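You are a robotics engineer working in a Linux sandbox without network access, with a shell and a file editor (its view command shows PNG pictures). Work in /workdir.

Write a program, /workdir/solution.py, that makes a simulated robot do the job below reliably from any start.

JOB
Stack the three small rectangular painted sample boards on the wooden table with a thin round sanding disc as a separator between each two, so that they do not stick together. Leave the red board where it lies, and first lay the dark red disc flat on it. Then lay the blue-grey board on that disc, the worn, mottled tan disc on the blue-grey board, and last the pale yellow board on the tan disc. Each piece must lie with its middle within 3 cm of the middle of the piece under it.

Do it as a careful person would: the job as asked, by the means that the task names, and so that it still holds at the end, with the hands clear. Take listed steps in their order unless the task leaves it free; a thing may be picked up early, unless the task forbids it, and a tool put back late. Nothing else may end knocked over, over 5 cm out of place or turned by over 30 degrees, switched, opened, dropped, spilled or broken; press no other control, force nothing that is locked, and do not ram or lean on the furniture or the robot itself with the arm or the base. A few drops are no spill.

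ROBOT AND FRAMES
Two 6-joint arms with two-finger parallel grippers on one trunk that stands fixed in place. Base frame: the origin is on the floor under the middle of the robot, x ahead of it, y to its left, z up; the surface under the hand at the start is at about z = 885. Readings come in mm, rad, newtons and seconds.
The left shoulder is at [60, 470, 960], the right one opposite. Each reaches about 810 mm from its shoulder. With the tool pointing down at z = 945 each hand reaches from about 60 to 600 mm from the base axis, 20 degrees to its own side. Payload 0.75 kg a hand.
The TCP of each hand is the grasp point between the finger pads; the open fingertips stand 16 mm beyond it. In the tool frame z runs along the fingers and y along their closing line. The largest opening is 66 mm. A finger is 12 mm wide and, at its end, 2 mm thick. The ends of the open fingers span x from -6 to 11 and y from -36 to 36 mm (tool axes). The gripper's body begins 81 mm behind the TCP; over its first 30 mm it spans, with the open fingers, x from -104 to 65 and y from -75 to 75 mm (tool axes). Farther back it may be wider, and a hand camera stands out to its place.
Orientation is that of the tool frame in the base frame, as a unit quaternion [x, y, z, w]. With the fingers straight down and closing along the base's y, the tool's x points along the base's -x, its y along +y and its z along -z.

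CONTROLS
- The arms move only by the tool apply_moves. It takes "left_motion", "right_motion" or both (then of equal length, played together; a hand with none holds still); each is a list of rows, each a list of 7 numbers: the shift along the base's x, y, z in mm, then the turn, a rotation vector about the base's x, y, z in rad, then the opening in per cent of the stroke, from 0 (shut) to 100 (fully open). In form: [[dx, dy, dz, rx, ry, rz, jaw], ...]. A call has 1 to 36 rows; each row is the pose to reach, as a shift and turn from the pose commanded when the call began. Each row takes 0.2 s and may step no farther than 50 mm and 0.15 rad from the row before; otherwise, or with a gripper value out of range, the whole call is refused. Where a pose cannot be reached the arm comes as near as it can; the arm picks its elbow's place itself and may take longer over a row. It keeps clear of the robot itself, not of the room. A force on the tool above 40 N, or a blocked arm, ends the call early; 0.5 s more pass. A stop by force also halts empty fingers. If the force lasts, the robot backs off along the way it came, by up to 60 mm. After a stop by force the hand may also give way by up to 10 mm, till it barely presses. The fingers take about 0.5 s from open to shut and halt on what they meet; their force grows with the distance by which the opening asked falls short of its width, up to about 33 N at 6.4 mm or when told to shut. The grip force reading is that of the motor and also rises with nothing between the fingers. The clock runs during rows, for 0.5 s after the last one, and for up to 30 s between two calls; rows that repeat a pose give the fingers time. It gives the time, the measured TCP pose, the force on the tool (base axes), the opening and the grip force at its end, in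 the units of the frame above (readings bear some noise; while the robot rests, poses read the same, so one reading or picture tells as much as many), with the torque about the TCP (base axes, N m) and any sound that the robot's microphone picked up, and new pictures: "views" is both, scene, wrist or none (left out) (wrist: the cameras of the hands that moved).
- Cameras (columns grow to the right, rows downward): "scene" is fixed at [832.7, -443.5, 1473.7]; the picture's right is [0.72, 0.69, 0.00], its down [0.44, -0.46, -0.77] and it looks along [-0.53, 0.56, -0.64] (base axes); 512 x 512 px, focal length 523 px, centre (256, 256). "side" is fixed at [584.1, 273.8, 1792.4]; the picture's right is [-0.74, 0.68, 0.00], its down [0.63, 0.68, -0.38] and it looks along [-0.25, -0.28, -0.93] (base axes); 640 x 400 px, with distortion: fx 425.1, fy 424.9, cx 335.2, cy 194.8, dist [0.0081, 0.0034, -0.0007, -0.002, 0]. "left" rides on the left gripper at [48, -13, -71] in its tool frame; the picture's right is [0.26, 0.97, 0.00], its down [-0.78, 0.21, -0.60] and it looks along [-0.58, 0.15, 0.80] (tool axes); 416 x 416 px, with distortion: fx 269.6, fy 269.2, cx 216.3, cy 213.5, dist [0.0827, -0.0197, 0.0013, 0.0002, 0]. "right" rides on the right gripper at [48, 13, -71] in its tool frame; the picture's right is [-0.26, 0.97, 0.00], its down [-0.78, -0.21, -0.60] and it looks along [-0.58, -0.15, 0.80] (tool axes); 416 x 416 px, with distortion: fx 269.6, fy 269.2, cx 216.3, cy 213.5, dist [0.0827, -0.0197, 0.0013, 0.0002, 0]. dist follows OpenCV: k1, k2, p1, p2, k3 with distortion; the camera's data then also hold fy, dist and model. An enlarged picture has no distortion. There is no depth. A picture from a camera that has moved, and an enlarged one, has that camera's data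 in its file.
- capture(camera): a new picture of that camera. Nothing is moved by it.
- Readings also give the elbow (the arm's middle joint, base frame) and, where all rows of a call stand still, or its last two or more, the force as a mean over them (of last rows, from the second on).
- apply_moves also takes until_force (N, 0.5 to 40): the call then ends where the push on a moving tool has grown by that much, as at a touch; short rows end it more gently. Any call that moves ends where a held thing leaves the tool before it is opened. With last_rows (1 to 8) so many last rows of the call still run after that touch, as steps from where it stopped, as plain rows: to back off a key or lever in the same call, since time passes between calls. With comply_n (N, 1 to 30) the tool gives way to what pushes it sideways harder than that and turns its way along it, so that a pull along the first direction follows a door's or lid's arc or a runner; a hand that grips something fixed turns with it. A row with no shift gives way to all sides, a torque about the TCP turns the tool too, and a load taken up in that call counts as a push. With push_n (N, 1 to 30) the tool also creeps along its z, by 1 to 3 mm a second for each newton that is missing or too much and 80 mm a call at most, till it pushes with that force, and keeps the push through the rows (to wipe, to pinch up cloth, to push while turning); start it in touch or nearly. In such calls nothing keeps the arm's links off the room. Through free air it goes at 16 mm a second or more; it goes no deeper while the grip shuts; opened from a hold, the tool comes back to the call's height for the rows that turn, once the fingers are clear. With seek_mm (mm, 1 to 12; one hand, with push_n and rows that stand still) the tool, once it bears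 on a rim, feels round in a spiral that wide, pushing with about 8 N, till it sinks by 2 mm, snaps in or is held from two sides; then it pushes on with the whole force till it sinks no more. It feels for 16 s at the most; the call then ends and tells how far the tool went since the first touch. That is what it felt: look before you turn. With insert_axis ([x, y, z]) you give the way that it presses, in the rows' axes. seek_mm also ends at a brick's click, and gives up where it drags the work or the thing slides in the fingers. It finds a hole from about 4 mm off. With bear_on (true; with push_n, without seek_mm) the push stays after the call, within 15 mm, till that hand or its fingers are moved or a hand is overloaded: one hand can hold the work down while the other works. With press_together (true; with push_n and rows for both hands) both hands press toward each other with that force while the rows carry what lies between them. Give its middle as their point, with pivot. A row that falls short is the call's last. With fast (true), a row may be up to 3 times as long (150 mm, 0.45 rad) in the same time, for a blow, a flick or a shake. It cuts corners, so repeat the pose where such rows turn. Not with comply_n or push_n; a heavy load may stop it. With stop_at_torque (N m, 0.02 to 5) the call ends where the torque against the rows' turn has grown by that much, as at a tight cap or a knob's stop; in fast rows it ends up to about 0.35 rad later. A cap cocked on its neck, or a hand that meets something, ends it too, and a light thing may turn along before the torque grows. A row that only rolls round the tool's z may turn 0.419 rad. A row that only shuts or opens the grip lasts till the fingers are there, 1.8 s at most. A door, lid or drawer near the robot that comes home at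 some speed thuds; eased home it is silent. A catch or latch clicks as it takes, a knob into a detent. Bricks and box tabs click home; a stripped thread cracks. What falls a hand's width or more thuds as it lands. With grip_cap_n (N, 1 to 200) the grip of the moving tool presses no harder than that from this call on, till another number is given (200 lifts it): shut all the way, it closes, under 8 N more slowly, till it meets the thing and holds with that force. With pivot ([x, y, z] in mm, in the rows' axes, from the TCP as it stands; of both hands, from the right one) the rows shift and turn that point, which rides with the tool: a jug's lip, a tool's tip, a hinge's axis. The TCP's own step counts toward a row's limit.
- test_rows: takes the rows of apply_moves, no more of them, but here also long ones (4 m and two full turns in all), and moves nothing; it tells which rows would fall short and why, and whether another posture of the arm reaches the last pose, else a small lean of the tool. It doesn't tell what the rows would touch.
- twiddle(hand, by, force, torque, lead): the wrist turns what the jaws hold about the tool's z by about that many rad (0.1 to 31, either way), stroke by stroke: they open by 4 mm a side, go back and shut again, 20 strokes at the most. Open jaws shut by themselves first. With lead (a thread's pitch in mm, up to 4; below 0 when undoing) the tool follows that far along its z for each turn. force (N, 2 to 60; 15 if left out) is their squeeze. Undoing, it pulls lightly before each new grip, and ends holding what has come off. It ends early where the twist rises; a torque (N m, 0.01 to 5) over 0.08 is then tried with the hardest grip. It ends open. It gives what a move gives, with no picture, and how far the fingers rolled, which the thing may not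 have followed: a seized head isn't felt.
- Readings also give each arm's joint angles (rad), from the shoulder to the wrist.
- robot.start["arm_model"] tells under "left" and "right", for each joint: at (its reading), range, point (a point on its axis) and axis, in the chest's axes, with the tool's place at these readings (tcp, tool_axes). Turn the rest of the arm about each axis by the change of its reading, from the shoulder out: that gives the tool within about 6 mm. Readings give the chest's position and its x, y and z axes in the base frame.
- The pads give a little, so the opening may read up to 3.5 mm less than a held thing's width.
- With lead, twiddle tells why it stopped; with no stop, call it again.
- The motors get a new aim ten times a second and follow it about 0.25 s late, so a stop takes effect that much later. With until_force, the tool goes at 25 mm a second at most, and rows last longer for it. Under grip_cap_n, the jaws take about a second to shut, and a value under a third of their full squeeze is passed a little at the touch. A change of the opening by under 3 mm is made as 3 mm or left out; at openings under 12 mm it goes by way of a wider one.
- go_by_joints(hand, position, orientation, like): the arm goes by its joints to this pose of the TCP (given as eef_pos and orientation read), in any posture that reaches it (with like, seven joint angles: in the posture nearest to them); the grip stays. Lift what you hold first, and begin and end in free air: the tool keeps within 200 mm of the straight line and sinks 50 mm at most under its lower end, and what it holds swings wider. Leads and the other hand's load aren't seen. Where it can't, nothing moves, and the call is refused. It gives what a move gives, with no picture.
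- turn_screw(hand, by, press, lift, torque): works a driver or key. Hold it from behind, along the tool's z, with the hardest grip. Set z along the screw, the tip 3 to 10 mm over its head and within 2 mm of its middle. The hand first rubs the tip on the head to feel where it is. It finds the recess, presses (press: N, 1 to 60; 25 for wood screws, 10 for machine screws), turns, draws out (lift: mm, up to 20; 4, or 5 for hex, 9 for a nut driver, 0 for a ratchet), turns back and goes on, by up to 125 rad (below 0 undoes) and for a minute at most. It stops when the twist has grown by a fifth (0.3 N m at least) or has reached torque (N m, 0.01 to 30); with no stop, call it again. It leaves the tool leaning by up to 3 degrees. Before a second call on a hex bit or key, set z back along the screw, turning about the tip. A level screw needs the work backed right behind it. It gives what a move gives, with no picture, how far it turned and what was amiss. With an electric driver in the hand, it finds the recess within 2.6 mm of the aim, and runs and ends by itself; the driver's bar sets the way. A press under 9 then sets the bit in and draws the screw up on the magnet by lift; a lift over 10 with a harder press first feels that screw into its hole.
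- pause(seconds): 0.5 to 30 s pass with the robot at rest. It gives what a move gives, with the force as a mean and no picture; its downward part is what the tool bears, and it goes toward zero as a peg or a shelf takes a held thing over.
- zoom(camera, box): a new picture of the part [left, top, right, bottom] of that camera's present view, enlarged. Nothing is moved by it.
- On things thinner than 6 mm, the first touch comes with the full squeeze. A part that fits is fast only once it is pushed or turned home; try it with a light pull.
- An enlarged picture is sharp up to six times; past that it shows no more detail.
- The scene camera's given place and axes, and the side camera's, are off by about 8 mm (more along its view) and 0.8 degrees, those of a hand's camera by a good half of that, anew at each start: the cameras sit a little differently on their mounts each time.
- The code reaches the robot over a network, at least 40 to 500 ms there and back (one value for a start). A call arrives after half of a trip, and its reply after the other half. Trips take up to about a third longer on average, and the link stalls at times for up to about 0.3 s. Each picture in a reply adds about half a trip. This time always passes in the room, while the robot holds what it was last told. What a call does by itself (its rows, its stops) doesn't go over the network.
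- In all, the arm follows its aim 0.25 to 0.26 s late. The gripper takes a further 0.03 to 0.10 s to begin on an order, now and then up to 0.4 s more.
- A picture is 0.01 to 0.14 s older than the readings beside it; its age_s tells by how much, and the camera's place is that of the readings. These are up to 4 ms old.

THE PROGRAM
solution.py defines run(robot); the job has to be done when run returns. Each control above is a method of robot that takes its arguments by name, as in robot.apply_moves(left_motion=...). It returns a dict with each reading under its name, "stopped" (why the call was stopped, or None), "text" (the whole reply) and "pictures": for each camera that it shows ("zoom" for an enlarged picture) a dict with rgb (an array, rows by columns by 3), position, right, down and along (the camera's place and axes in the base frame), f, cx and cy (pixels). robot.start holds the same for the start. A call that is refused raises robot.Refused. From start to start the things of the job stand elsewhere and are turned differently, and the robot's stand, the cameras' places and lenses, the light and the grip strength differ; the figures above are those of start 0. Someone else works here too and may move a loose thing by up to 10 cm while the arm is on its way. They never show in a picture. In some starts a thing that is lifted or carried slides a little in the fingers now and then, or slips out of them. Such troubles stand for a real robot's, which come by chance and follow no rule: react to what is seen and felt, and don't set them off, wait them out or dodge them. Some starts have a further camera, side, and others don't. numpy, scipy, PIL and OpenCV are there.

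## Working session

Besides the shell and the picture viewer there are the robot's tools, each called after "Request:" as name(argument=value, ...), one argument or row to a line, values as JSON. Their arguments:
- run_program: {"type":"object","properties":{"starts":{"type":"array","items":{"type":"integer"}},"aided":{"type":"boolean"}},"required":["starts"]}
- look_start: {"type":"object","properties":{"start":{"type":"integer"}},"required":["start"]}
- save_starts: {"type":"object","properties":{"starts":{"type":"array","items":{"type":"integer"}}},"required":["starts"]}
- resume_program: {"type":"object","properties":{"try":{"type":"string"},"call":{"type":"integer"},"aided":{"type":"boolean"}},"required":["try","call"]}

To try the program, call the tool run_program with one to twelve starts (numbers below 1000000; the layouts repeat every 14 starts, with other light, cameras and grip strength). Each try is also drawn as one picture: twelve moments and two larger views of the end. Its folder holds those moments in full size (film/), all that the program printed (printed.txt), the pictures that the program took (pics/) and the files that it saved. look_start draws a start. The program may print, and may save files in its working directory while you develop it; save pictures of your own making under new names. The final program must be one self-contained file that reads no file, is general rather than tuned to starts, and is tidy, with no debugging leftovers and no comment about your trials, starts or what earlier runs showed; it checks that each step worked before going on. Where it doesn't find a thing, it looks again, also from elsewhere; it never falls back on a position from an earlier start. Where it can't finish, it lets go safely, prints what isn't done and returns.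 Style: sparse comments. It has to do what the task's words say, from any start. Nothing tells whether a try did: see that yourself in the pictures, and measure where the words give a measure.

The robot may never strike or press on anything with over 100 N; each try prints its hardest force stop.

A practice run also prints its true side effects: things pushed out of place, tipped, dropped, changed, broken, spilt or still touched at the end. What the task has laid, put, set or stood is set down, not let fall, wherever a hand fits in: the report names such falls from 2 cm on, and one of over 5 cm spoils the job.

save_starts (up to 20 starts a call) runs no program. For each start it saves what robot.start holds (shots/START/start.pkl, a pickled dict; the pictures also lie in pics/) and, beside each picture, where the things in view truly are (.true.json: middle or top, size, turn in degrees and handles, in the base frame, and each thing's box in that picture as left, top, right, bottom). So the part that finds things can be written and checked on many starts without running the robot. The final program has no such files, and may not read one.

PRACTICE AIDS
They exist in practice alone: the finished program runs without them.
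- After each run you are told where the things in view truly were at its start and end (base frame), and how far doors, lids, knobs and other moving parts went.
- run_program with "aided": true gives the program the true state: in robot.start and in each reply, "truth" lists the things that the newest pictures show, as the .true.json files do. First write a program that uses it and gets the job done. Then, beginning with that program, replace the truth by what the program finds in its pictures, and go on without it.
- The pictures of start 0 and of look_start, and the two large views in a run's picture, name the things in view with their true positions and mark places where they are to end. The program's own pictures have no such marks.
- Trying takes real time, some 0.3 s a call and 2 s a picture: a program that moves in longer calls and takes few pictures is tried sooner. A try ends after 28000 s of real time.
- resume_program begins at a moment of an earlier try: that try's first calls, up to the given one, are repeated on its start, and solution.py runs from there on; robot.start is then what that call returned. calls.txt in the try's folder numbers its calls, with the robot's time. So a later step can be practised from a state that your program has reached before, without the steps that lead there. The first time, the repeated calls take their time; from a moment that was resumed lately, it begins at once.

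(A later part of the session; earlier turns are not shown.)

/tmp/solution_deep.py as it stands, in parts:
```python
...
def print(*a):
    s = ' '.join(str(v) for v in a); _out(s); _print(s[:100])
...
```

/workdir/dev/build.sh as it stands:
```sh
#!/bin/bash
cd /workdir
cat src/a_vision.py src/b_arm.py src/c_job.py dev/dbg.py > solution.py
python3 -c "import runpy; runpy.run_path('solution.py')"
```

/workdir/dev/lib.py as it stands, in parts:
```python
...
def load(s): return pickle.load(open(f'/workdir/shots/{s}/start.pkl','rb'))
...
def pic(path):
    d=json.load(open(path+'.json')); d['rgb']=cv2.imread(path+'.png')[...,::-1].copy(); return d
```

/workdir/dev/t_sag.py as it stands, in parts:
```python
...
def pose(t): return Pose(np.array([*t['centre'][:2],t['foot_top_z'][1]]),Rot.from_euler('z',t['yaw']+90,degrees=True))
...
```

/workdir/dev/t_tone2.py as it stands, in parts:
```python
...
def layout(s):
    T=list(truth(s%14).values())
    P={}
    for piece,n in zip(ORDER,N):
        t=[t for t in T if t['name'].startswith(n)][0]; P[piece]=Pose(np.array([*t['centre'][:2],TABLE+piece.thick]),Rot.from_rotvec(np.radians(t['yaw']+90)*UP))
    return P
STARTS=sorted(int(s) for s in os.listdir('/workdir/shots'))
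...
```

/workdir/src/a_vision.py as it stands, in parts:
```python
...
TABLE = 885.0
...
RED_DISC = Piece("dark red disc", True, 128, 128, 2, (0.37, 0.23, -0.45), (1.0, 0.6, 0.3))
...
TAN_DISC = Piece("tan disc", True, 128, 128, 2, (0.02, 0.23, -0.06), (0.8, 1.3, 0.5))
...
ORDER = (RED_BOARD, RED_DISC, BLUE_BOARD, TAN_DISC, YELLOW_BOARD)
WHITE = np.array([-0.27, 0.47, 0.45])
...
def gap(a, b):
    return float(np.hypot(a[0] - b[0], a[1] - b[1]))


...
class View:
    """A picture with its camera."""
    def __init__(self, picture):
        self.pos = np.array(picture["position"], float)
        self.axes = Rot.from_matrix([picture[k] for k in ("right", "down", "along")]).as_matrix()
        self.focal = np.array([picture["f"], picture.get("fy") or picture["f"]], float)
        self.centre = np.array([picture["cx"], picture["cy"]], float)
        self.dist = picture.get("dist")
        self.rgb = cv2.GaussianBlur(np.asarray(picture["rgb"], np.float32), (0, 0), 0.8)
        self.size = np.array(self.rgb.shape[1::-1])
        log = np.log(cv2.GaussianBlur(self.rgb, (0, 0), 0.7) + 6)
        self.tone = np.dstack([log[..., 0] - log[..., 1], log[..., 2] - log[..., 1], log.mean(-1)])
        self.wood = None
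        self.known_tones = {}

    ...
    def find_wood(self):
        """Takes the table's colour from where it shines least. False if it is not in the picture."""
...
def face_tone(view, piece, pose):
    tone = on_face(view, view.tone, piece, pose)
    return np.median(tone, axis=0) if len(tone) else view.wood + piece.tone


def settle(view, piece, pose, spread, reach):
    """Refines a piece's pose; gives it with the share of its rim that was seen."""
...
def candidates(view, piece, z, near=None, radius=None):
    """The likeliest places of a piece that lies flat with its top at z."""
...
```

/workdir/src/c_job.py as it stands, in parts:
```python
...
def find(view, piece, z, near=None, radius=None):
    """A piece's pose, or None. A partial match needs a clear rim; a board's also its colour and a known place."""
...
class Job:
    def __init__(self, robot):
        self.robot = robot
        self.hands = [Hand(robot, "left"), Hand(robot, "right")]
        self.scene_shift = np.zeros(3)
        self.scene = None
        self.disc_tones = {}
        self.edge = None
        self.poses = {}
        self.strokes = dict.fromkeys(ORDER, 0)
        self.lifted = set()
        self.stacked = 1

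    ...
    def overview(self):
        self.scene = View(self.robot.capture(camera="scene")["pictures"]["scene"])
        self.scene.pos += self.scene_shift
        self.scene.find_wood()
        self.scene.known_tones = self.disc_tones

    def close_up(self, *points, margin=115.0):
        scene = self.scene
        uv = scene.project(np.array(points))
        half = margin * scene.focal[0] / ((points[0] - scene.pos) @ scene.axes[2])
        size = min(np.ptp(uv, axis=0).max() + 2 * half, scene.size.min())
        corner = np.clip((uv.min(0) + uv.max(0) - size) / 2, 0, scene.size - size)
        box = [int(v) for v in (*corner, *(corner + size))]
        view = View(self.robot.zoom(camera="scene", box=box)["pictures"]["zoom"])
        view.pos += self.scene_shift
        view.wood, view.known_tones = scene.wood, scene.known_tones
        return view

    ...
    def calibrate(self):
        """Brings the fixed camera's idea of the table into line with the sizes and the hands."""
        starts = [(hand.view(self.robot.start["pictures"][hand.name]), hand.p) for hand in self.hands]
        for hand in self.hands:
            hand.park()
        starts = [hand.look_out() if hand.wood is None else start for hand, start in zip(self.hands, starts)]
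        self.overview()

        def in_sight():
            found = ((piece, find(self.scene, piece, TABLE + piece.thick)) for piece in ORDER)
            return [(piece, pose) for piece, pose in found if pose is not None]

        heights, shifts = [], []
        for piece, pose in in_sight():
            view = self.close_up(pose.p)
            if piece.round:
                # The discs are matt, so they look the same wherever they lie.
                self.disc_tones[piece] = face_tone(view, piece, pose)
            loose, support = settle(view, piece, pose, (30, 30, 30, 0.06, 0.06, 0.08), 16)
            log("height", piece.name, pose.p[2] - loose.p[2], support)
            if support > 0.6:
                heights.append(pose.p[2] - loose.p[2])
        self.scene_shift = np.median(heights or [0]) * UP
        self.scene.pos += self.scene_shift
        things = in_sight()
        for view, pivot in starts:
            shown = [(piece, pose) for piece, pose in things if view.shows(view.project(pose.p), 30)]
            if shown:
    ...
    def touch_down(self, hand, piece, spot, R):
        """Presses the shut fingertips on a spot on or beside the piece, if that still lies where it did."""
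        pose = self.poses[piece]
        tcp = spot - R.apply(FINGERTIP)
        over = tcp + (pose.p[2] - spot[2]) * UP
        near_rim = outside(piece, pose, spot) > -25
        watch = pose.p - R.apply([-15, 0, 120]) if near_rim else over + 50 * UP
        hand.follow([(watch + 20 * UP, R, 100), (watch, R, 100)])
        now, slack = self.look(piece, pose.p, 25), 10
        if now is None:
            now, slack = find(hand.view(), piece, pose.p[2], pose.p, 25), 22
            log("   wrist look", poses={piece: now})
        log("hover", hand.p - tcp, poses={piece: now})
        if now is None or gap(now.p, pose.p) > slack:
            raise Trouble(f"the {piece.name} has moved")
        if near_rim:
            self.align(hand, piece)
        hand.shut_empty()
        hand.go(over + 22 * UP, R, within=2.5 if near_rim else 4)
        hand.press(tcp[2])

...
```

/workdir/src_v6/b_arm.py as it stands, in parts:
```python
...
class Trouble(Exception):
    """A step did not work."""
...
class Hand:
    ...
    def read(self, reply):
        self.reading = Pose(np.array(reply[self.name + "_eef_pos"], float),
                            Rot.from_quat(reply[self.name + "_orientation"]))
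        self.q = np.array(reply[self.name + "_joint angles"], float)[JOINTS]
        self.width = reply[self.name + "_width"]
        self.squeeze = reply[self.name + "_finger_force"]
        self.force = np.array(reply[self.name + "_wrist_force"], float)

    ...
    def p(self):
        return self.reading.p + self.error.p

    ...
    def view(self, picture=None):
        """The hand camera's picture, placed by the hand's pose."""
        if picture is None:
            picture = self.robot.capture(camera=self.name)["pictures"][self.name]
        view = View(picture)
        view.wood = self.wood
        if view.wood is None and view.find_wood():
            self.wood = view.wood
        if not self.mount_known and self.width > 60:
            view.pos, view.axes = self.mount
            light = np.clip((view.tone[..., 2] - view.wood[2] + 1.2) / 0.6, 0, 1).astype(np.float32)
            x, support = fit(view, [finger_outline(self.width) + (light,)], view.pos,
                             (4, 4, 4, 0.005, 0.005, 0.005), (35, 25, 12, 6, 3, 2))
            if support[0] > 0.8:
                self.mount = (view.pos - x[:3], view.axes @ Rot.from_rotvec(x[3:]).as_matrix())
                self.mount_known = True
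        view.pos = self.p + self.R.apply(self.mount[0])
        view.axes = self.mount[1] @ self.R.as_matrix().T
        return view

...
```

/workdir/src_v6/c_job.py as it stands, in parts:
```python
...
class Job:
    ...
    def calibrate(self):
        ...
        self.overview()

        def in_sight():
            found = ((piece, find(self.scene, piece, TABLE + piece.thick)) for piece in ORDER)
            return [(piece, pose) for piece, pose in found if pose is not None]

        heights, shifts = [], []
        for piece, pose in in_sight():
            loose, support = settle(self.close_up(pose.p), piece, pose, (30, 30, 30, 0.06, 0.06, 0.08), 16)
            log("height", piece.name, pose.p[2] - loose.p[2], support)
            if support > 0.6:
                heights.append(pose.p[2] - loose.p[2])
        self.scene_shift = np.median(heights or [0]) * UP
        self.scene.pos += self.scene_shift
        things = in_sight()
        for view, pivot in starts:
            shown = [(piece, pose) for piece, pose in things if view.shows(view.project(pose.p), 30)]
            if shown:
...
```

View /workdir/view/a.png

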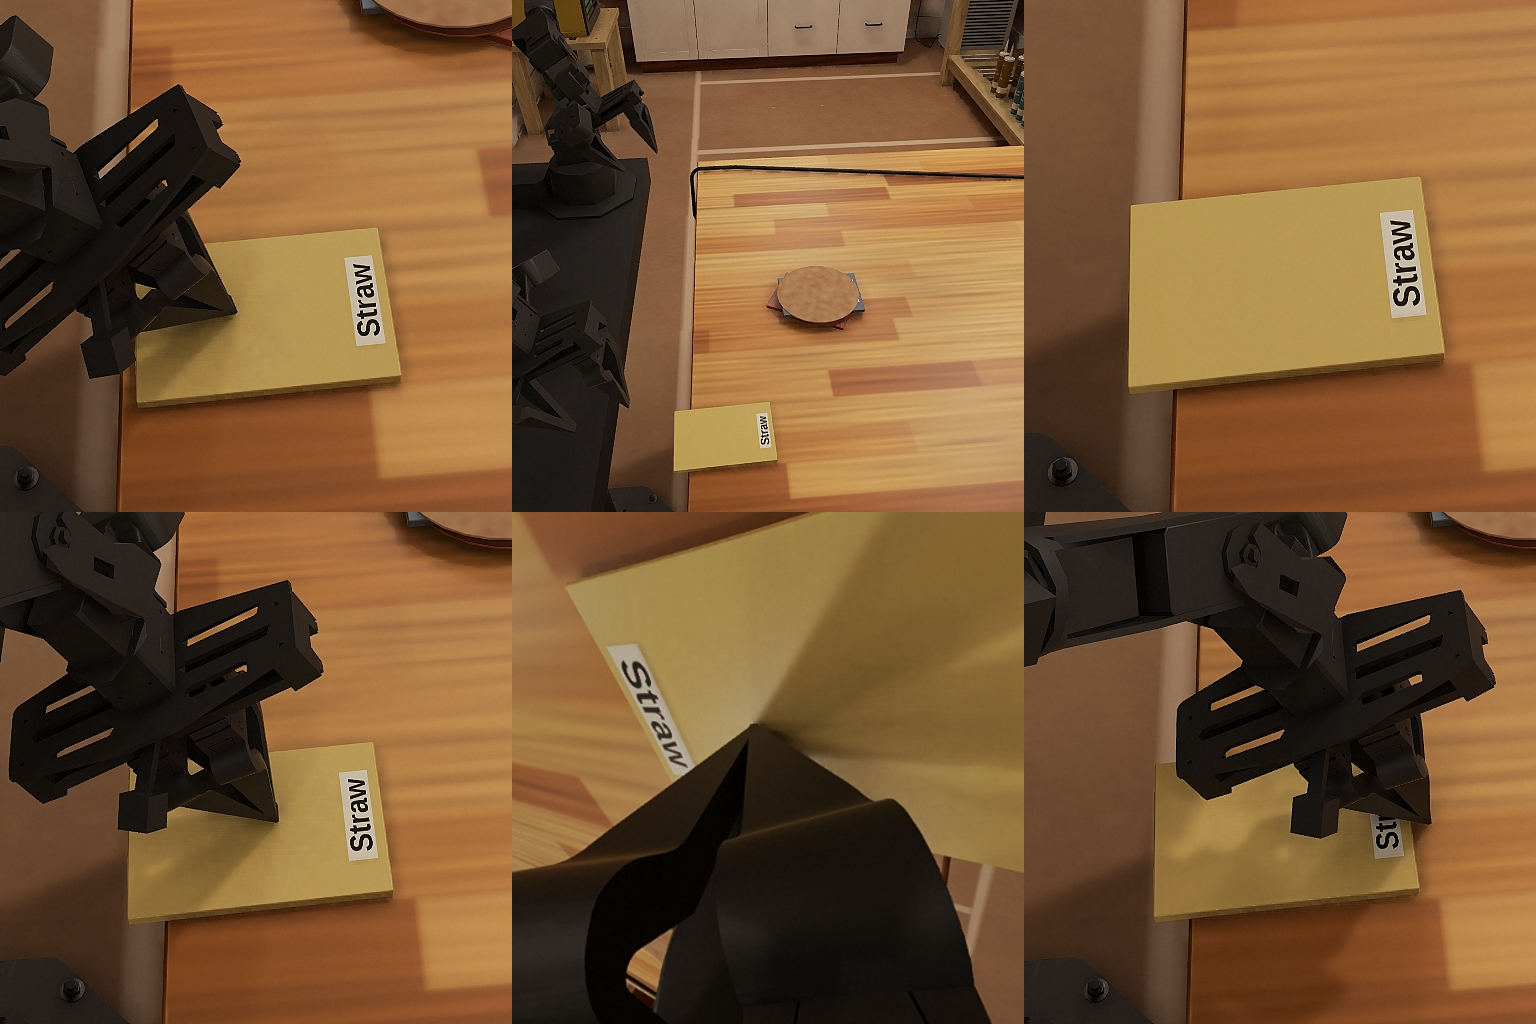

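```bash
cd /workdir && cat > dev/t_anchor.py <<'P'
import sys
exec(open('/workdir/dev/t_tone2.py').read().split("def one"+"(s)")[0])
RUNS=sorted(glob.glob('/workdir/runs/063_*')+glob.glob('/workdir/runs/054_*')+glob.glob('/workdir/runs/041_*')+glob.glob('/workdir/runs/034_*'))
def tones(v,P=None):
    out=[]
    for piece in ORDER:
        c=list(candidates(v,piece,TABLE+piece.thick))[:1] if P is None else list(candidates(v,piece,TABLE+piece.thick,P[piece].p,45))[:1]
        if c and c[0][1]>.6: out.append([*face_tone(v,piece,c[0][0]),*c[0][0].p[:2]])
        else: out.append([np.nan]*5)
    return out
def one(s):
    if isinstance(s,int):
        v=View(load(s)['pictures']['scene']); v.find_wood(); return [(v.wood,np.array(tones(v,layout(s))))]
    res=[]
    for f in sorted(glob.glob(s+'/pics/*_scene.png'))[2:9]:
        v=View(pic(f[:-4])); v.find_wood(); res.append((v.wood,np.array(tones(v))))
    return res
with Pool(2) as p: R=p.map(one,STARTS+RUNS)
pickle.dump((STARTS+RUNS,R),open('dev/anchor.pkl','wb'))
P
time python3 dev/t_anchor.py
cat > dev/t_anchor2.py <<'P'
exec(open('/workdir/dev/t_tone2.py').read().split("def one"+"(s)")[0])
K,R=pickle.load(open('dev/anchor.pkl','rb'))
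pri=np.array([p.tone for p in ORDER])
for name in ('wood','discs','mix','tan'):
    D=[[] for _ in ORDER]; W=[[] for _ in ORDER]
    for key,r in zip(K,R):
        wood,T=r[0]; d=np.nanmean((T[:,:3]-pri)[[1,3]],axis=0)
        ref={'wood':wood,'discs':d,'mix':(2*d+wood)/3,'tan':T[3,:3]-pri[3]}[name]
        for _,T in r:
            for k in range(5):
                if np.isfinite(T[k,0]+ref[0]): D[k].append(T[k,:3]-ref); W[k].append(str(key)[-12:])
    print('==',name)
    for k,piece in enumerate(ORDER):
        d=np.array(D[k]); off=(d-piece.tone)*piece.weight
        if not piece.round:
            sheen=.25*(WHITE-piece.tone)*piece.weight; off-=np.clip(off@sheen/(sheen@sheen),0,1)[:,None]*sheen
        far=np.linalg.norm(off,axis=1)
        print(piece.name,len(d),'median',np.median(d,0),'p10',np.percentile(d,10,0),'far',np.percentile(far,[50,90,98,100]),[W[k][i] for i in np.argsort(-far)[:3]], d[np.argmax(far)])
P
python3 dev/t_anchor2.py
```

```text
== wood
red board 224 median [ 0.41  0.24 -0.35] p10 [ 0.32  0.21 -0.41] far [0.03 0.05 0.06 0.09] ['600108', '600044', '600071'] [ 0.49  0.18 -0.38]
dark red disc 281 median [ 0.37  0.26 -0.45] p10 [ 0.35  0.22 -0.49] far [0.03 0.05 0.07 0.07] ['_start501369', '600022', '600108'] [ 0.41  0.14 -0.58]
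blue-grey board 326 median [-0.37  0.66 -0.32] p10 [-0.41  0.58 -0.37] far [0.05 0.07 0.08 0.1 ] ['600009', '_start600057', '140005'] [-0.45  0.72 -0.38]
tan disc 372 median [ 0.01  0.25 -0.06] p10 [-0.01  0.2  -0.11] far [0.04 0.07 0.14 0.14] ['501369', '_start501369', '_start501369'] [ 0.05  0.13 -0.15]
pale yellow board 407 median [-0.14  0.07  0.12] p10 [-0.16  0.03  0.09] far [0.02 0.04 0.06 0.11] ['_start501369', '600108', '9'] [-0.1  -0.07  0.  ]
== discs
red board 224 median [ 0.42  0.21 -0.36] p10 [ 0.29  0.19 -0.4 ] far [0.03 0.06 0.1  0.1 ] ['501369', '_start501369', '_start501369'] [ 0.17  0.39 -0.03]
dark red disc 281 median [ 0.37  0.23 -0.45] p10 [ 0.37  0.23 -0.46] far [0.01 0.01 0.02 0.02] ['_start509523', '5', '600012'] [ 0.39  0.23 -0.46]
blue-grey board 326 median [-0.37  0.64 -0.32] p10 [-0.39  0.6  -0.36] far [0.03 0.04 0.05 0.08] ['140005', '600001', '600070'] [-0.26  0.58  0.08]
tan disc 372 median [ 0.02  0.22 -0.06] p10 [ 0.01  0.22 -0.08] far [0.01 0.01 0.02 0.02] ['_start506805', '_start506805', '_start506805'] [ 0.02  0.22 -0.1 ]
pale yellow board 407 median [-0.14  0.05  0.11] p10 [-0.16 -0.    0.08] far [0.02 0.05 0.06 0.06] ['501369', '_start600018', '_start600018'] [-0.18  0.23  0.28]
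== mix
red board 224 median [ 0.42  0.22 -0.36] p10 [ 0.3  0.2 -0.4] far [0.03 0.05 0.07 0.08] ['501369', '_start501369', '_start501369'] [ 0.18  0.36 -0.06]
dark red disc 281 median [ 0.37  0.24 -0.45] p10 [ 0.36  0.23 -0.47] far [0.01 0.02 0.02 0.03] ['600022', '_start501369', '600108'] [ 0.34  0.26 -0.41]
blue-grey board 326 median [-0.37  0.65 -0.33] p10 [-0.4   0.59 -0.36] far [0.03 0.05 0.06 0.08] ['140005', '600001', '600009'] [-0.26  0.58  0.08]
tan disc 372 median [ 0.01  0.23 -0.06] p10 [ 0.01  0.22 -0.09] far [0.01 0.02 0.05 0.05] ['_start501369', '_start501369', '_start501369'] [ 0.03  0.19 -0.1 ]
pale yellow board 407 median [-0.14  0.06  0.12] p10 [-0.15  0.01  0.09] far [0.02 0.03 0.04 0.05] ['600011', '_start501369', '600079'] [-0.12  0.02  0.05]
== tan
red board 224 median [ 0.43  0.22 -0.36] p10 [ 0.3   0.19 -0.4 ] far [0.03 0.06 0.1  0.1 ] ['501369', '_start501369', '_start501369'] [ 0.17  0.39 -0.04]
dark red disc 281 median [ 0.38  0.24 -0.44] p10 [ 0.37  0.24 -0.47] far [0.01 0.02 0.03 0.04] ['5', '_start509523', '600012'] [ 0.41  0.24 -0.45]
blue-grey board 326 median [-0.37  0.65 -0.32] p10 [-0.39  0.6  -0.37] far [0.03 0.05 0.05 0.08] ['140005', '600001', '600070'] [-0.25  0.58  0.07]
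tan disc 372 median [ 0.02  0.23 -0.06] p10 [ 0.02  0.23 -0.06] far [0.   0.01 0.02 0.03] ['_start506805', '_start500010', '63_start2002'] [0.01 0.23 0.01]
pale yellow board 407 median [-0.13  0.06  0.12] p10 [-0.15  0.    0.09] far [0.03 0.05 0.06 0.07] ['600052', '600079', '600006'] [-0.11 -0.    0.04]
real	5m9.233s
user	9m42.949s
sys	0m3.051s
```

```bash
cd /workdir && cp src_v6/a_vision.py src/a_vision.py && python3 - <<'P'
c=open('src/c_job.py').read()
c=c.replace('''        self.disc_tones = {}
''','''        self.wood = None
''')
c=c.replace('''        self.scene.find_wood()
        self.scene.known_tones = self.disc_tones
''','''        self.scene.wood = self.wood
''')
c=c.replace('''        view.wood, view.known_tones = scene.wood, scene.known_tones
''','''        view.wood = self.wood
''')
c=c.replace('''            view = self.close_up(pose.p)
            if piece.round:
                # The discs are matt, so they look the same wherever they lie.
                self.disc_tones[piece] = face_tone(view, piece, pose)
            loose, support = settle(view, piece, pose, (30, 30, 30, 0.06, 0.06, 0.08), 16)
''','''            loose, support = settle(self.close_up(pose.p), piece, pose, (30, 30, 30, 0.06, 0.06, 0.08), 16)
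''')
c=c.replace('''        self.overview()

        def in_sight():
            found = ((piece, find(self.scene, piece, TABLE + piece.thick)) for piece in ORDER)
            return [(piece, pose) for piece, pose in found if pose is not None]

        heights, shifts = [], []
''','''        self.overview()
        self.scene.find_wood()

        def in_sight(pieces=ORDER):
            found = ((piece, find(self.scene, piece, TABLE + piece.thick)) for piece in pieces)
            return [(piece, pose) for piece, pose in found if pose is not None]

        # The matt discs tell the light's colour where the wood shines.
        tones = [face_tone(self.scene, piece, pose) - piece.tone for piece, pose in in_sight((RED_DISC, TAN_DISC))]
        self.wood = self.scene.wood = np.mean(tones + [self.scene.wood], axis=0)
        heights, shifts = [], []
''')
open('src/c_job.py','w').write(c)
P
diff src_v6/c_job.py src/c_job.py; dev/build.sh
```

```text
39,41c39,41
< def leave_tilt(piece):
<     """A disc clings to a flat finger, and a board shoots off a steep one."""
<     return np.radians(46 if piece.round else 38)
---
> def leave_tilts(piece):
>     """The finger's first and last tilt as it leaves: a piece clings to a flat one, and a board shoots off a steep one."""
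>     return np.radians((46, 46) if piece.round else (33, 42))
45c45
<     """A piece's pose, or None. A partial match counts only near a known place and in the right colour."""
---
>     """A piece's pose, or None. A partial match needs a clear rim; a board's also its colour and a known place."""
47c47
<         if score < (CLEAR if near is None else PARTIAL):
---
>         if score < (CLEAR if near is None and not piece.round else PARTIAL):
53c53,54
<         if score >= CLEAR or (support > 0.5 and alike.sum() > 0.25 * len(alike)):
---
>         coloured = piece.round or alike.sum() > 0.25 * len(alike)
>         if score >= CLEAR or (coloured and support > (0.7 if near is None else 0.5)):
63a65
>         self.wood = None
75c77
<         self.scene.find_wood()
---
>         self.scene.wood = self.wood
86c88
<         view.wood = scene.wood
---
>         view.wood = self.wood
123a126
>         self.scene.find_wood()
125,126c128,129
<         def in_sight():
<             found = ((piece, find(self.scene, piece, TABLE + piece.thick)) for piece in ORDER)
---
>         def in_sight(pieces=ORDER):
>             found = ((piece, find(self.scene, piece, TABLE + piece.thick)) for piece in pieces)
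128a132,134
>         # The matt discs tell the light's colour where the wood shines.
>         tones = [face_tone(self.scene, piece, pose) - piece.tone for piece, pose in in_sight((RED_DISC, TAN_DISC))]
>         self.wood = self.scene.wood = np.mean(tones + [self.scene.wood], axis=0)
523c529
<                          for height, tilt in ((70, GRIP_TILT), (28, leave_tilt(piece))))
---
>                          for height, tilt in ((70, GRIP_TILT), (28, leave_tilts(piece)[1])))
572,580c578,591
<         end = target - (half + 2) * ahead + (10 + depth * np.sin(leave_tilt(piece))) * UP
<         p, R, _ = hand.on_lower_finger(end, depth, leave_tilt(piece), heading, 90)
<         hand.way_out = [(p - (depth + 25) * ahead + 12 * UP, R, 90)]
<         log("lower by", p - hand.p)
<         hand.follow([(p, R, 90)], 5.0, 0.04)
<         log("low", hand.p - p, truth=piece)
<         hand.follow([(p - (depth + 14) * ahead, R, 90)], 4.0)
<         log("back", hand.p - p, truth=piece)
<         hand.follow([(p - (depth + 26) * ahead + 14 * UP, R, 90), (p - (depth + 33) * ahead + 60 * UP, R, 90)], 14.0)
---
>         first, last = leave_tilts(piece)
>         tip = target - (half + 1 - depth * np.cos(first)) * ahead + 10 * UP
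> 
>         def drawn_back(distance, height=0.0):
>             tilt = first + (last - first) * min(1, 1.8 * distance / (depth + 14))
>             return hand.on_lower_finger(tip - distance * ahead + height * UP, 0, tilt, heading, 90)
> 
>         hand.way_out = [drawn_back(depth + 25, 12)]
>         log("lower by", drawn_back(0)[0] - hand.p)
>         hand.follow([drawn_back(0)], 5.0, 0.04)
>         log("low", hand.p - drawn_back(0)[0], truth=piece)
>         hand.follow([drawn_back(distance) for distance in np.linspace(0, depth + 14, 7)[1:]], 4.0, 0.04)
>         log("back", hand.p - drawn_back(depth + 14)[0], truth=piece)
>         hand.follow([drawn_back(depth + 26, 14), drawn_back(depth + 33, 60)], 14.0)
```

```bash
cd /workdir && python3 - <<'P'
c=open('src/c_job.py').read()
old='''        if now is None:
            raise Trouble(f"the {piece.name} did not follow the fingertips")
'''
new='''        if now is None and gap(expected, pose.p) > 12:
            raise Trouble(f"the {piece.name} did not follow the fingertips")
        now = now or pose
'''
assert old in c
c=c.replace(old,new)
open('src/c_job.py','w').write(c)
P
sed -n '/    def slide(self/,/def shoves/p' src/c_job.py; grep -E "NOTE" runs/063_start210013/log.txt runs/063_start27/log.txt
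```

```text
    def slide(self, hand, piece):
        """One stroke toward the front edge. If the fingertips slip on the face, later ones go behind the rim."""
        pose, plan = self.poses[piece], self.plan_stroke(hand, piece)
        if plan is None:
            raise Trouble(f"the {hand.name} hand cannot reach the {piece.name}")
        spot, R, way = plan
        log("stroke", spot - pose.p, way)
        self.touch_down(hand, piece, spot, R)
        self.strokes[piece] += 1
        hold = (pose.p - hand.p) * [1, 1, 0]
        spare = np.clip(self.inside_edge(pose.p) - self.inside_edge(way[-1]), 0, 20)
        for point in way[:-1] + [way[-1] + spare * INWARD]:
            hand.drag(point - hold)
        expected = np.array([*(hand.p + hold)[:2], pose.p[2]])
        expected += 0.08 * (pose.p - expected)
        now = self.look(piece, expected, 40) or find(hand.view(), piece, expected[2], expected, 40)
        log("dragged", expected, poses={piece: now})
        if now is None and gap(expected, pose.p) > 12:
            raise Trouble(f"the {piece.name} did not follow the fingertips")
        now = now or pose
        # However much the piece seems to lag, its middle must stay on the table.
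        need = self.inside_edge(now.p) - self.inside_edge(way[-1])
        rest = -np.clip(need + 2, 0, spare + 16) * INWARD
        hand.drag(hand.p + rest)
        hand.let_up()
        hand.forget_error()
        self.poses[piece] = now._replace(p=now.p + 0.9 * rest)

    def shoves(self, piece):
runs/063_start210013/log.txt:NOTE 30 left hand out of reach, approached as far as the arm can: row 10 (row 10: the arm would meet the robot's body; short by 11.0 mm and 0.0 rad)
runs/063_start210013/log.txt:NOTE 74 left hand out of reach, approached as far as the arm can: row 9 (row 9: the arm would meet the robot's body; short by 11.0 mm and 0.0 rad)
runs/063_start27/log.txt:NOTE 50 left hand out of reach, approached as far as the arm can: row 10 (row 10: the arm would meet the robot's body; short by 12.0 mm and 0.035 rad)
runs/063_start27/log.txt:NOTE 108 left hand out of reach, approached as far as the arm can: row 10 (row 10: the arm would meet the robot's body; short by 12.0 mm and 0.0 rad)
```

```bash
cd /workdir && sed -i 's/        now = now or pose$/        now = now or pose._replace(p=expected)/' src/c_job.py && dev/build.sh && cat dev/hook_slip.py dev/hook_moved.py dev/hook_mislay.py
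```

```text
# dev hook: let each piece go once while it is carried
_follow = Hand.follow
_done = set(); _count = {}
def _slip_follow(self, way, step=20.0, turn=0.08):
    job = _R['job']; piece = ORDER[min(job.stacked, 4)]
    if self.grip is not None and piece not in _done:
        rng = np.random.default_rng(int(abs(job.scene_shift[0]) * 1000) % 9973 + job.stacked)
        when, share = rng.choice(WHEN), rng.uniform(0.2, 1)
        _count[piece] = _count.get(piece, 0) + 1
        if _count[piece] == when:
            _done.add(piece)
            p, R, jaw = way[-1]
            _follow(self, way[:-1] + [(self.p + share * (p - self.p) * [1, 1, 0] + (p[2] - self.p[2]) * UP, R, jaw)], step, turn)
            self.set_jaw(60, 60, 60, 60, 60); log('SLIP', piece.name, when, float(share))
            _follow(self, [(self.p + self.R.apply([0, 0, -45]), self.R, 60)], 20); self.set_jaw(0, 0, 0)
            _follow(self, [(self.p + 30 * UP, self.R, 0)], 20)
            return _follow(self, way[-1:], step, turn)
    _follow(self, way, step, turn)
Hand.follow = _slip_follow
_review = Job.review
def _rev(self):
    _review(self)
    if _R['aided']: log('  TRUE', self.stacked, *[np.array((_true(p) or {}).get('centre')) for p in ORDER[:self.stacked + 1]])
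Job.review = _rev
TRIES = 8

# dev hook: beliefs go stale, as if things had been moved
_seen = set()
def _rng(job, k): return np.random.default_rng(int(abs(job.scene_shift[0]) * 1000) % 9973 + 10 * job.stacked + k)
def _off(rng, lo=20, hi=100): return rng.uniform(lo, hi) * flat(rng.uniform(0, 6.28))
_attempt, _carry, _lay, _review = Job.attempt, Job.carry, Job.lay, Job.review
def _att(self, piece):
    if ('a', piece) not in _seen:
        _seen.add(('a', piece)); off = _off(_rng(self, 0)); off[0] = abs(off[0]) * (1 if self.poses[piece].p[0] < 480 else -1)
        self.poses[piece] = self.poses[piece]._replace(p=self.poses[piece].p + off); log('MOVED', piece.name, off)
    _attempt(self, piece)
def _car(self, hand, piece):
    if ('c', piece) not in _seen:
        _seen.add(('c', piece)); off = _off(_rng(self, 1)); log('MOVED stack', off)
        for p in ORDER[:self.stacked]: self.poses[p] = self.poses[p]._replace(p=self.poses[p].p + off)
    return _carry(self, hand, piece)
def _bad_lay(self, hand, piece, target, heading):
    if ('l', 0) not in _seen and self.stacked == 1 + int(abs(self.scene_shift[0]) * 1000) % 3 and gap(target, self.aim()) < 1:
        _seen.add(('l', 0)); off = _rng(self, 2).uniform(45, 90) * flat(hand.side * 2.0); log('MOVED top', piece.name, off)
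        _R['fake'] = (piece, target); target = target + off
        hand.go(*self.above(hand, piece, target, heading, 14), step=14, within=4)
    _lay(self, hand, piece, target, heading)
def _rev(self):
    if _R.get('fake'):
        piece, target = _R.pop('fake'); self.poses[piece] = self.poses[piece]._replace(p=target + piece.thick * UP); self.stacked += 1
    _review(self)
    if _R['aided']: log('  TRUE', self.stacked, *[np.array((_true(p) or {}).get('centre')) for p in ORDER[:self.stacked + 1]])
Job.attempt, Job.carry, Job.lay, Job.review = _att, _car, _bad_lay, _rev
TRIES = 9

# dev hook: mis-lay each piece once, by an offset chosen from the start's numbers
_lay = Job.lay
_done = set()
def _bad_lay(self, hand, piece, target, heading):
    if piece not in _done and gap(target, self.aim()) < 1:
        _done.add(piece)
        rng = np.random.default_rng(int(abs(self.scene_shift[0]) * 1000) % 9973 + len(_done))
        a = rng.choice(ANGLES); r = rng.uniform(*RANGE)
        off = r * flat(np.radians(a)); log('MISLAY', piece.name, off)
        target = target + off
        hand.go(*self.above(hand, piece, target, heading, 14), step=14, within=4)
    _lay(self, hand, piece, target, heading)
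Job.lay = _bad_lay
_review = Job.review
def _rev(self):
    _review(self)
    if _R['aided']: log('  TRUE', self.stacked, *[np.array((_true(p) or {}).get('centre')) for p in ORDER[:self.stacked + 1]])
Job.review = _rev
TRIES = 5
```

Request:
run_program(
  starts=[501369,600108,140005],
)

```text
start 501369: the program ran to its end; ended at 337 s after 209 calls; force stops 0; side effects: none; picture: runs/064_start501369/film.png
truly, at the start (base frame, mm): new sanding disc middle [425.0, 206.0, 886.0], turned -76.0 degrees; brick sample board middle [489.0, 42.0, 888.0], turned 62.0 degrees; slate sample board middle [625.0, 167.0, 888.0], turned 90.0 degrees; used sanding disc middle [440.0, -120.0, 886.0], turned 90.0 degrees; straw sample board middle [599.0, -175.0, 888.0], turned 90.0 degrees
truly, at the end (base frame, mm): new sanding disc middle [492.0, 46.0, 892.0], turned -79.0 degrees; brick sample board middle [489.0, 42.0, 888.0], turned 62.0 degrees; slate sample board middle [502.0, 46.0, 896.0], turned 90.0 degrees; used sanding disc middle [504.0, 50.0, 900.0], turned 117.0 degrees; straw sample board middle [500.0, 46.0, 904.0], turned 114.0 degrees
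The dark red disc lies 5 mm from the middle of the red board.
The blue-grey board lies 10 mm from the middle of the dark red disc.
The tan disc lies 3 mm from the middle of the blue-grey board.
The pale yellow board lies 4 mm from the middle of the tan disc.

start 600108: the program ran to its end; ended at 300 s after 205 calls; force stops 0; side effects: none; picture: runs/064_start600108/film.png
truly, at the start (base frame, mm): new sanding disc middle [406.0, 240.0, 886.0], turned 97.0 degrees; brick sample board middle [429.0, 38.0, 888.0], turned -81.0 degrees; slate sample board middle [554.0, 212.0, 888.0], turned 90.0 degrees; used sanding disc middle [390.0, -120.0, 886.0], turned 90.0 degrees; straw sample board middle [574.0, -146.0, 888.0], turned 90.0 degrees
truly, at the end (base frame, mm): new sanding disc middle [430.0, 37.0, 892.0], turned 99.0 degrees; brick sample board middle [429.0, 38.0, 888.0], turned -81.0 degrees; slate sample board middle [432.0, 38.0, 896.0], turned 91.0 degrees; used sanding disc middle [428.0, 39.0, 900.0], turned 101.0 degrees; straw sample board middle [430.0, 37.0, 904.0], turned 102.0 degrees
The dark red disc lies 2 mm from the middle of the red board.
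The blue-grey board lies 2 mm from the middle of the dark red disc.
The tan disc lies 4 mm from the middle of the blue-grey board.
The pale yellow board lies 2 mm from the middle of the tan disc.

start 140005: the program ran to its end; ended at 305 s after 189 calls; force stops 0; side effects: none; picture: runs/064_start140005/film.png
truly, at the start (base frame, mm): new sanding disc middle [459.0, 181.0, 886.0], turned 176.0 degrees; brick sample board middle [488.0, 37.0, 888.0], turned 75.0 degrees; slate sample board middle [619.0, 180.0, 888.0], turned 90.0 degrees; used sanding disc middle [440.0, -120.0, 886.0], turned 90.0 degrees; straw sample board middle [568.0, -150.0, 888.0], turned 90.0 degrees
truly, at the end (base frame, mm): new sanding disc middle [487.0, 37.0, 892.0], turned 175.0 degrees; brick sample board middle [488.0, 37.0, 888.0], turned 75.0 degrees; slate sample board middle [484.0, 36.0, 896.0], turned 91.0 degrees; used sanding disc middle [484.0, 43.0, 900.0], turned 109.0 degrees; straw sample board middle [494.0, 48.0, 904.0], turned 112.0 degrees
The dark red disc lies 1 mm from the middle of the red board.
The blue-grey board lies 3 mm from the middle of the dark red disc.
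The tan disc lies 6 mm from the middle of the blue-grey board.
The pale yellow board lies 12 mm from the middle of the tan disc.
```

```bash
cd /workdir; grep -l "has moved" runs/*/printed.txt | tr '\n' ' '; dev/build.sh; cat dev/hook_slip.py >> solution.py; echo "WHEN=[2,2,3]" >> solution.py
```

```text
runs/011_start4/printed.txt runs/028_start490004/printed.txt runs/033_start420003/printed.txt runs/033_start560005/printed.txt runs/033_start630006/printed.txt runs/033_start840010/printed.txt runs/034_start501369/printed.txt 
```

Request:
run_program(
  starts=[600003,600008,600040],
  aided=true,
)

```text
start 600003: the program ran to its end; ended at 565 s after 323 calls; force stops 0; side effects: none; picture: runs/065_start600003/film.png
truly, at the start (base frame, mm): new sanding disc middle [459.0, 181.0, 886.0], turned 176.0 degrees; brick sample board middle [488.0, 37.0, 888.0], turned 75.0 degrees; slate sample board middle [619.0, 180.0, 888.0], turned 90.0 degrees; used sanding disc middle [440.0, -120.0, 886.0], turned 90.0 degrees; straw sample board middle [568.0, -150.0, 888.0], turned 90.0 degrees
truly, at the end (base frame, mm): new sanding disc middle [487.0, 37.0, 892.0], turned 176.0 degrees; brick sample board middle [488.0, 37.0, 888.0], turned 75.0 degrees; slate sample board middle [487.0, 37.0, 896.0], turned 90.0 degrees; used sanding disc middle [492.0, 41.0, 900.0], turned 134.0 degrees; straw sample board middle [503.0, 47.0, 903.0], turned 111.0 degrees
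While at the dark red disc: the dark red disc has slipped out.
While at the blue-grey board: the blue-grey board has slipped out.
While at the tan disc: the tan disc has slipped out.
While at the pale yellow board: the pale yellow board has slipped out.
The dark red disc lies 1 mm from the middle of the red board.
The blue-grey board lies 2 mm from the middle of the dark red disc.
The tan disc lies 1 mm from the middle of the blue-grey board.
The pale yellow board lies 13 mm from the middle of the tan disc.

start 600008: the program ran to its end; ended at 556 s after 331 calls; force stops 0; side effects: none; picture: runs/065_start600008/film.png
truly, at the start (base frame, mm): new sanding disc middle [380.0, 327.0, 886.0], turned -104.0 degrees; brick sample board middle [415.0, 81.0, 888.0], turned -160.0 degrees; slate sample board middle [533.0, 290.0, 888.0], turned 90.0 degrees; used sanding disc middle [390.0, -70.0, 886.0], turned 90.0 degrees; straw sample board middle [540.0, -115.0, 888.0], turned 90.0 degrees
truly, at the end (base frame, mm): new sanding disc middle [418.0, 80.0, 892.0], turned -102.0 degrees; brick sample board middle [415.0, 81.0, 888.0], turned -160.0 degrees; slate sample board middle [421.0, 84.0, 896.0], turned 90.0 degrees; used sanding disc middle [426.0, 87.0, 900.0], turned 142.0 degrees; straw sample board middle [432.0, 85.0, 904.0], turned 122.0 degrees
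NOTE 29 left hand out of reach, approached as far as the arm can: row 9 (row 9: the arm would meet t
While at the dark red disc: the dark red disc has slipped out.
While at the blue-grey board: the blue-grey board has slipped out.
While at the tan disc: the tan disc has slipped out.
While at the pale yellow board: the pale yellow board has slipped out.
The dark red disc lies 8 mm from the middle of the red board.
The blue-grey board lies 4 mm from the middle of the dark red disc.
The tan disc lies 5 mm from the middle of the blue-grey board.
The pale yellow board lies 7 mm from the middle of the tan disc.

start 600040: the program ran to its end; ended at 515 s after 299 calls; force stops 0; side effects: none; picture: runs/065_start600040/film.png
truly, at the start (base frame, mm): new sanding disc middle [383.0, 225.0, 886.0], turned 127.0 degrees; brick sample board middle [448.0, 45.0, 888.0], turned 110.0 degrees; slate sample board middle [557.0, 254.0, 888.0], turned 90.0 degrees; used sanding disc middle [390.0, -120.0, 886.0], turned 90.0 degrees; straw sample board middle [554.0, -136.0, 888.0], turned 90.0 degrees
truly, at the end (base frame, mm): new sanding disc middle [445.0, 42.0, 892.0], turned 128.0 degrees; brick sample board middle [448.0, 45.0, 888.0], turned 110.0 degrees; slate sample board middle [462.0, 45.0, 896.0], turned 86.0 degrees; used sanding disc middle [452.0, 44.0, 900.0], turned 124.0 degrees; straw sample board middle [450.0, 46.0, 904.0], turned 102.0 degrees
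While at the dark red disc: the dark red disc has slipped out.
While at the tan disc: the tan disc has slipped out.
While at the pale yellow board: the pale yellow board has slipped out.
The dark red disc lies 5 mm from the middle of the red board.
The blue-grey board lies 18 mm from the middle of the dark red disc.
The tan disc lies 10 mm from the middle of the blue-grey board.
The pale yellow board lies 2 mm from the middle of the tan disc.
```

View /workdir/runs/065_start600003/film.png

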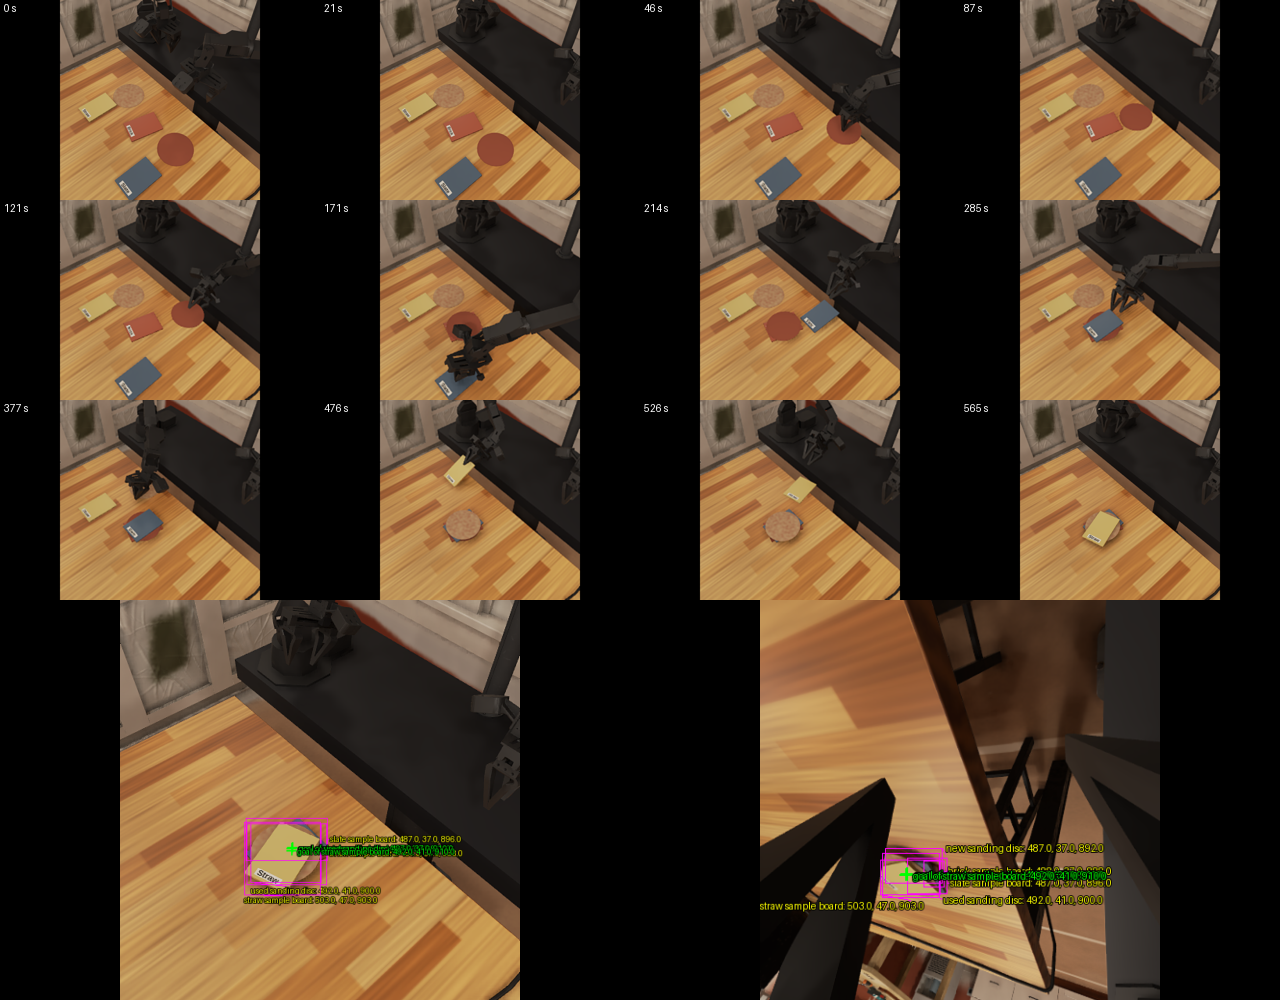

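```bash
cd /workdir && grep -E "laid|TRUE|SLIP|shove" runs/065_start600003/log.txt | cut -c1-220; grep -E "laid|TRUE|SLIP|shove" runs/065_start600040/log.txt | cut -c1-220; dev/build.sh; cat dev/hook_moved.py >> solution.py
```

```text
[13 11s]   TRUE 1 [488.  37. 888.] [459. 181. 886.]
[41 72s] SLIP dark red disc 2 0.69
[51 87s]   TRUE 1 [488.  37. 888.] [364.  83. 886.]
[88 153s] laid [-2.8 -0.2  2. ] new=[487.3  37.7 892. ] err[ 2.3 -0.3  0. ] y176 t0
[88 153s]   TRUE 2 [488.  37. 888.] [485.  38. 892.] [619. 180. 888.]
[120 212s] SLIP blue-grey board 2 0.62
[130 227s]   TRUE 2 [488.  37. 888.] [485.  38. 892.] [355.  94. 888.]
[167 291s] laid [-1.5 -0.5  6. ] slate=[488.9  37.7 896. ] err[1.9 0.7 0. ] y90 t0
[167 291s]   TRUE 3 [488.  37. 888.] [487.  37. 892.] [487.  37. 896.] [ 440. -120.  886.]
[195 341s] SLIP tan disc 2 0.20
[205 357s]   TRUE 3 [488.  37. 888.] [487.  37. 892.] [487.  37. 896.] [ 362. -115.  886.]
[246 428s] laid [-0.4 -0.3  2. ] used=[488.4  37.5 900. ] err[2.4 0.5 0. ] y135 t0
[246 428s]   TRUE 4 [488.  37. 888.] [487.  37. 892.] [487.  37. 896.] [486.  37. 900.] [ 568. -150.  888.]
[276 483s] SLIP pale yellow board 2 0.70
[286 499s]   TRUE 4 [488.  37. 888.] [487.  37. 892.] [487.  37. 896.] [492.  41. 900.] [365. -44. 888.]
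[323 563s] laid [11.  7.  6.] straw=[505.6  48.7 904. ] err[2.6 1.7 1. ] y111 t1
[323 563s]   TRUE 5 [488.  37. 888.] [487.  37. 892.] [487.  37. 896.] [492.  41. 900.] [503.  47. 903.]
[13 11s]   TRUE 1 [448.  45. 888.] [383. 225. 886.]
[39 68s] SLIP dark red disc 2 0.43
[49 83s]   TRUE 1 [448.  45. 888.] [321. 123. 886.]
[91 154s] laid [-3.2 -3.4  2. ] new=[448.3  47.9 892. ] err[3.3 5.9 0. ] y128 t0
[91 154s]   TRUE 2 [448.  45. 888.] [445.  42. 892.] [557. 254. 888.]
[124 214s] SLIP blue-grey board 3 0.27
[139 240s] laid [17.6  2.9  6. ] slate=[466.   50.9 896. ] err[ 4.   6.9 -0. ] y86 t0
[139 240s]   TRUE 3 [448.  45. 888.] [445.  42. 892.] [462.  44. 896.] [ 390. -120.  886.]
[167 289s] SLIP tan disc 2 0.55
[178 306s]   TRUE 3 [448.  45. 888.] [445.  42. 892.] [462.  44. 896.] [339. -63. 886.]
[219 375s] laid [-10.3  -0.3   2. ] used=[455.6  50.6 900. ] err[3.6 6.6 0. ] y124 t0
[219 375s]   TRUE 4 [448.  45. 888.] [445.  42. 892.] [462.  45. 896.] [452.  44. 900.] [ 554. -136.  888.]
[249 429s] SLIP pale yellow board 2 0.29
[259 445s]   TRUE 4 [448.  45. 888.] [445.  42. 892.] [462.  45. 896.] [452.  44. 900.] [ 326. -117.  888.]
[299 513s] laid [-1.5  1.3  6. ] straw=[454.3  51.9 904. ] err[ 4.3  5.9 -0. ] y102 t0
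[299 513s]   TRUE 5 [448.  45. 888.] [445.  42. 892.] [462.  45. 896.] [452.  44. 900.] [450.  46. 904.]
```

Request:
run_program(
  starts=[600005,600010,600043],
  aided=true,
)

```text
start 600005: the program ran to its end; ended at 273 s after 176 calls; force stops 0; side effects: none; picture: runs/066_start600005/film.png
truly, at the start (base frame, mm): new sanding disc middle [382.0, 261.0, 886.0], turned -171.0 degrees; brick sample board middle [439.0, 50.0, 888.0], turned -75.0 degrees; slate sample board middle [562.0, 259.0, 888.0], turned 90.0 degrees; used sanding disc middle [390.0, -120.0, 886.0], turned 90.0 degrees; straw sample board middle [521.0, -71.0, 888.0], turned 90.0 degrees
truly, at the end (base frame, mm): new sanding disc middle [441.0, 7.0, 892.0], turned -172.0 degrees; brick sample board middle [440.0, 48.0, 888.0], turned -74.0 degrees; slate sample board middle [425.0, 36.0, 896.0], turned 61.0 degrees; used sanding disc middle [390.0, -120.0, 886.0], turned 90.0 degrees; straw sample board middle [521.0, -71.0, 888.0], turned 90.0 degrees
While at the dark red disc: the dark red disc has moved.
While at the blue-grey board: the blue-grey board has moved.
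Stopped: the blue-grey board lies askew on the stack and cannot be pushed into place. Not stacked: b

start 600010: the program ran to its end; ended at 444 s after 303 calls; force stops 0; side effects: none; picture: runs/066_start600010/film.png
truly, at the start (base frame, mm): new sanding disc middle [406.0, 240.0, 886.0], turned 97.0 degrees; brick sample board middle [429.0, 38.0, 888.0], turned -81.0 degrees; slate sample board middle [554.0, 212.0, 888.0], turned 90.0 degrees; used sanding disc middle [390.0, -120.0, 886.0], turned 90.0 degrees; straw sample board middle [574.0, -146.0, 888.0], turned 90.0 degrees
truly, at the end (base frame, mm): new sanding disc middle [430.0, 37.0, 892.0], turned 100.0 degrees; brick sample board middle [429.0, 38.0, 888.0], turned -81.0 degrees; slate sample board middle [433.0, 39.0, 896.0], turned 92.0 degrees; used sanding disc middle [431.0, 41.0, 900.0], turned 101.0 degrees; straw sample board middle [432.0, 42.0, 904.0], turned 102.0 degrees
While at the dark red disc: the dark red disc has moved.
While at the blue-grey board: the blue-grey board has moved.
While at the blue-grey board: the blue-grey board does not overhang enough.
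While at the tan disc: the tan disc has moved.
While at the pale yellow board: the pale yellow board has moved.
The dark red disc lies 7 mm from the middle of the red board.
The blue-grey board lies 3 mm from the middle of the dark red disc.
The tan disc lies 3 mm from the middle of the blue-grey board.
The pale yellow board lies 1 mm from the middle of the tan disc.

start 600043: the program ran to its end; ended at 331 s after 236 calls; force stops 0; side effects: none; picture: runs/066_start600043/film.png
truly, at the start (base frame, mm): new sanding disc middle [383.0, 120.0, 886.0], turned 96.0 degrees; brick sample board middle [428.0, -22.0, 888.0], turned 73.0 degrees; slate sample board middle [574.0, 112.0, 888.0], turned 90.0 degrees; used sanding disc middle [390.0, -220.0, 886.0], turned 90.0 degrees; straw sample board middle [517.0, -202.0, 888.0], turned 90.0 degrees
truly, at the end (base frame, mm): new sanding disc middle [439.0, -4.0, 892.0], turned 93.0 degrees; brick sample board middle [428.0, -22.0, 888.0], turned 73.0 degrees; slate sample board middle [442.0, 0.0, 896.0], turned 83.0 degrees; used sanding disc middle [422.0, -36.0, 900.0], turned 94.0 degrees; straw sample board middle [420.0, -31.0, 904.0], turned 89.0 degrees
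While at the dark red disc: the dark red disc has moved.
While at the blue-grey board: the blue-grey board has moved.
While at the tan disc: the tan disc has moved.
While at the pale yellow board: the pale yellow board has moved.
The dark red disc lies 1 mm from the middle of the red board.
The blue-grey board lies 2 mm from the middle of the dark red disc.
The tan disc lies 16 mm from the middle of the blue-grey board.
The pale yellow board lies 6 mm from the middle of the tan disc.
```

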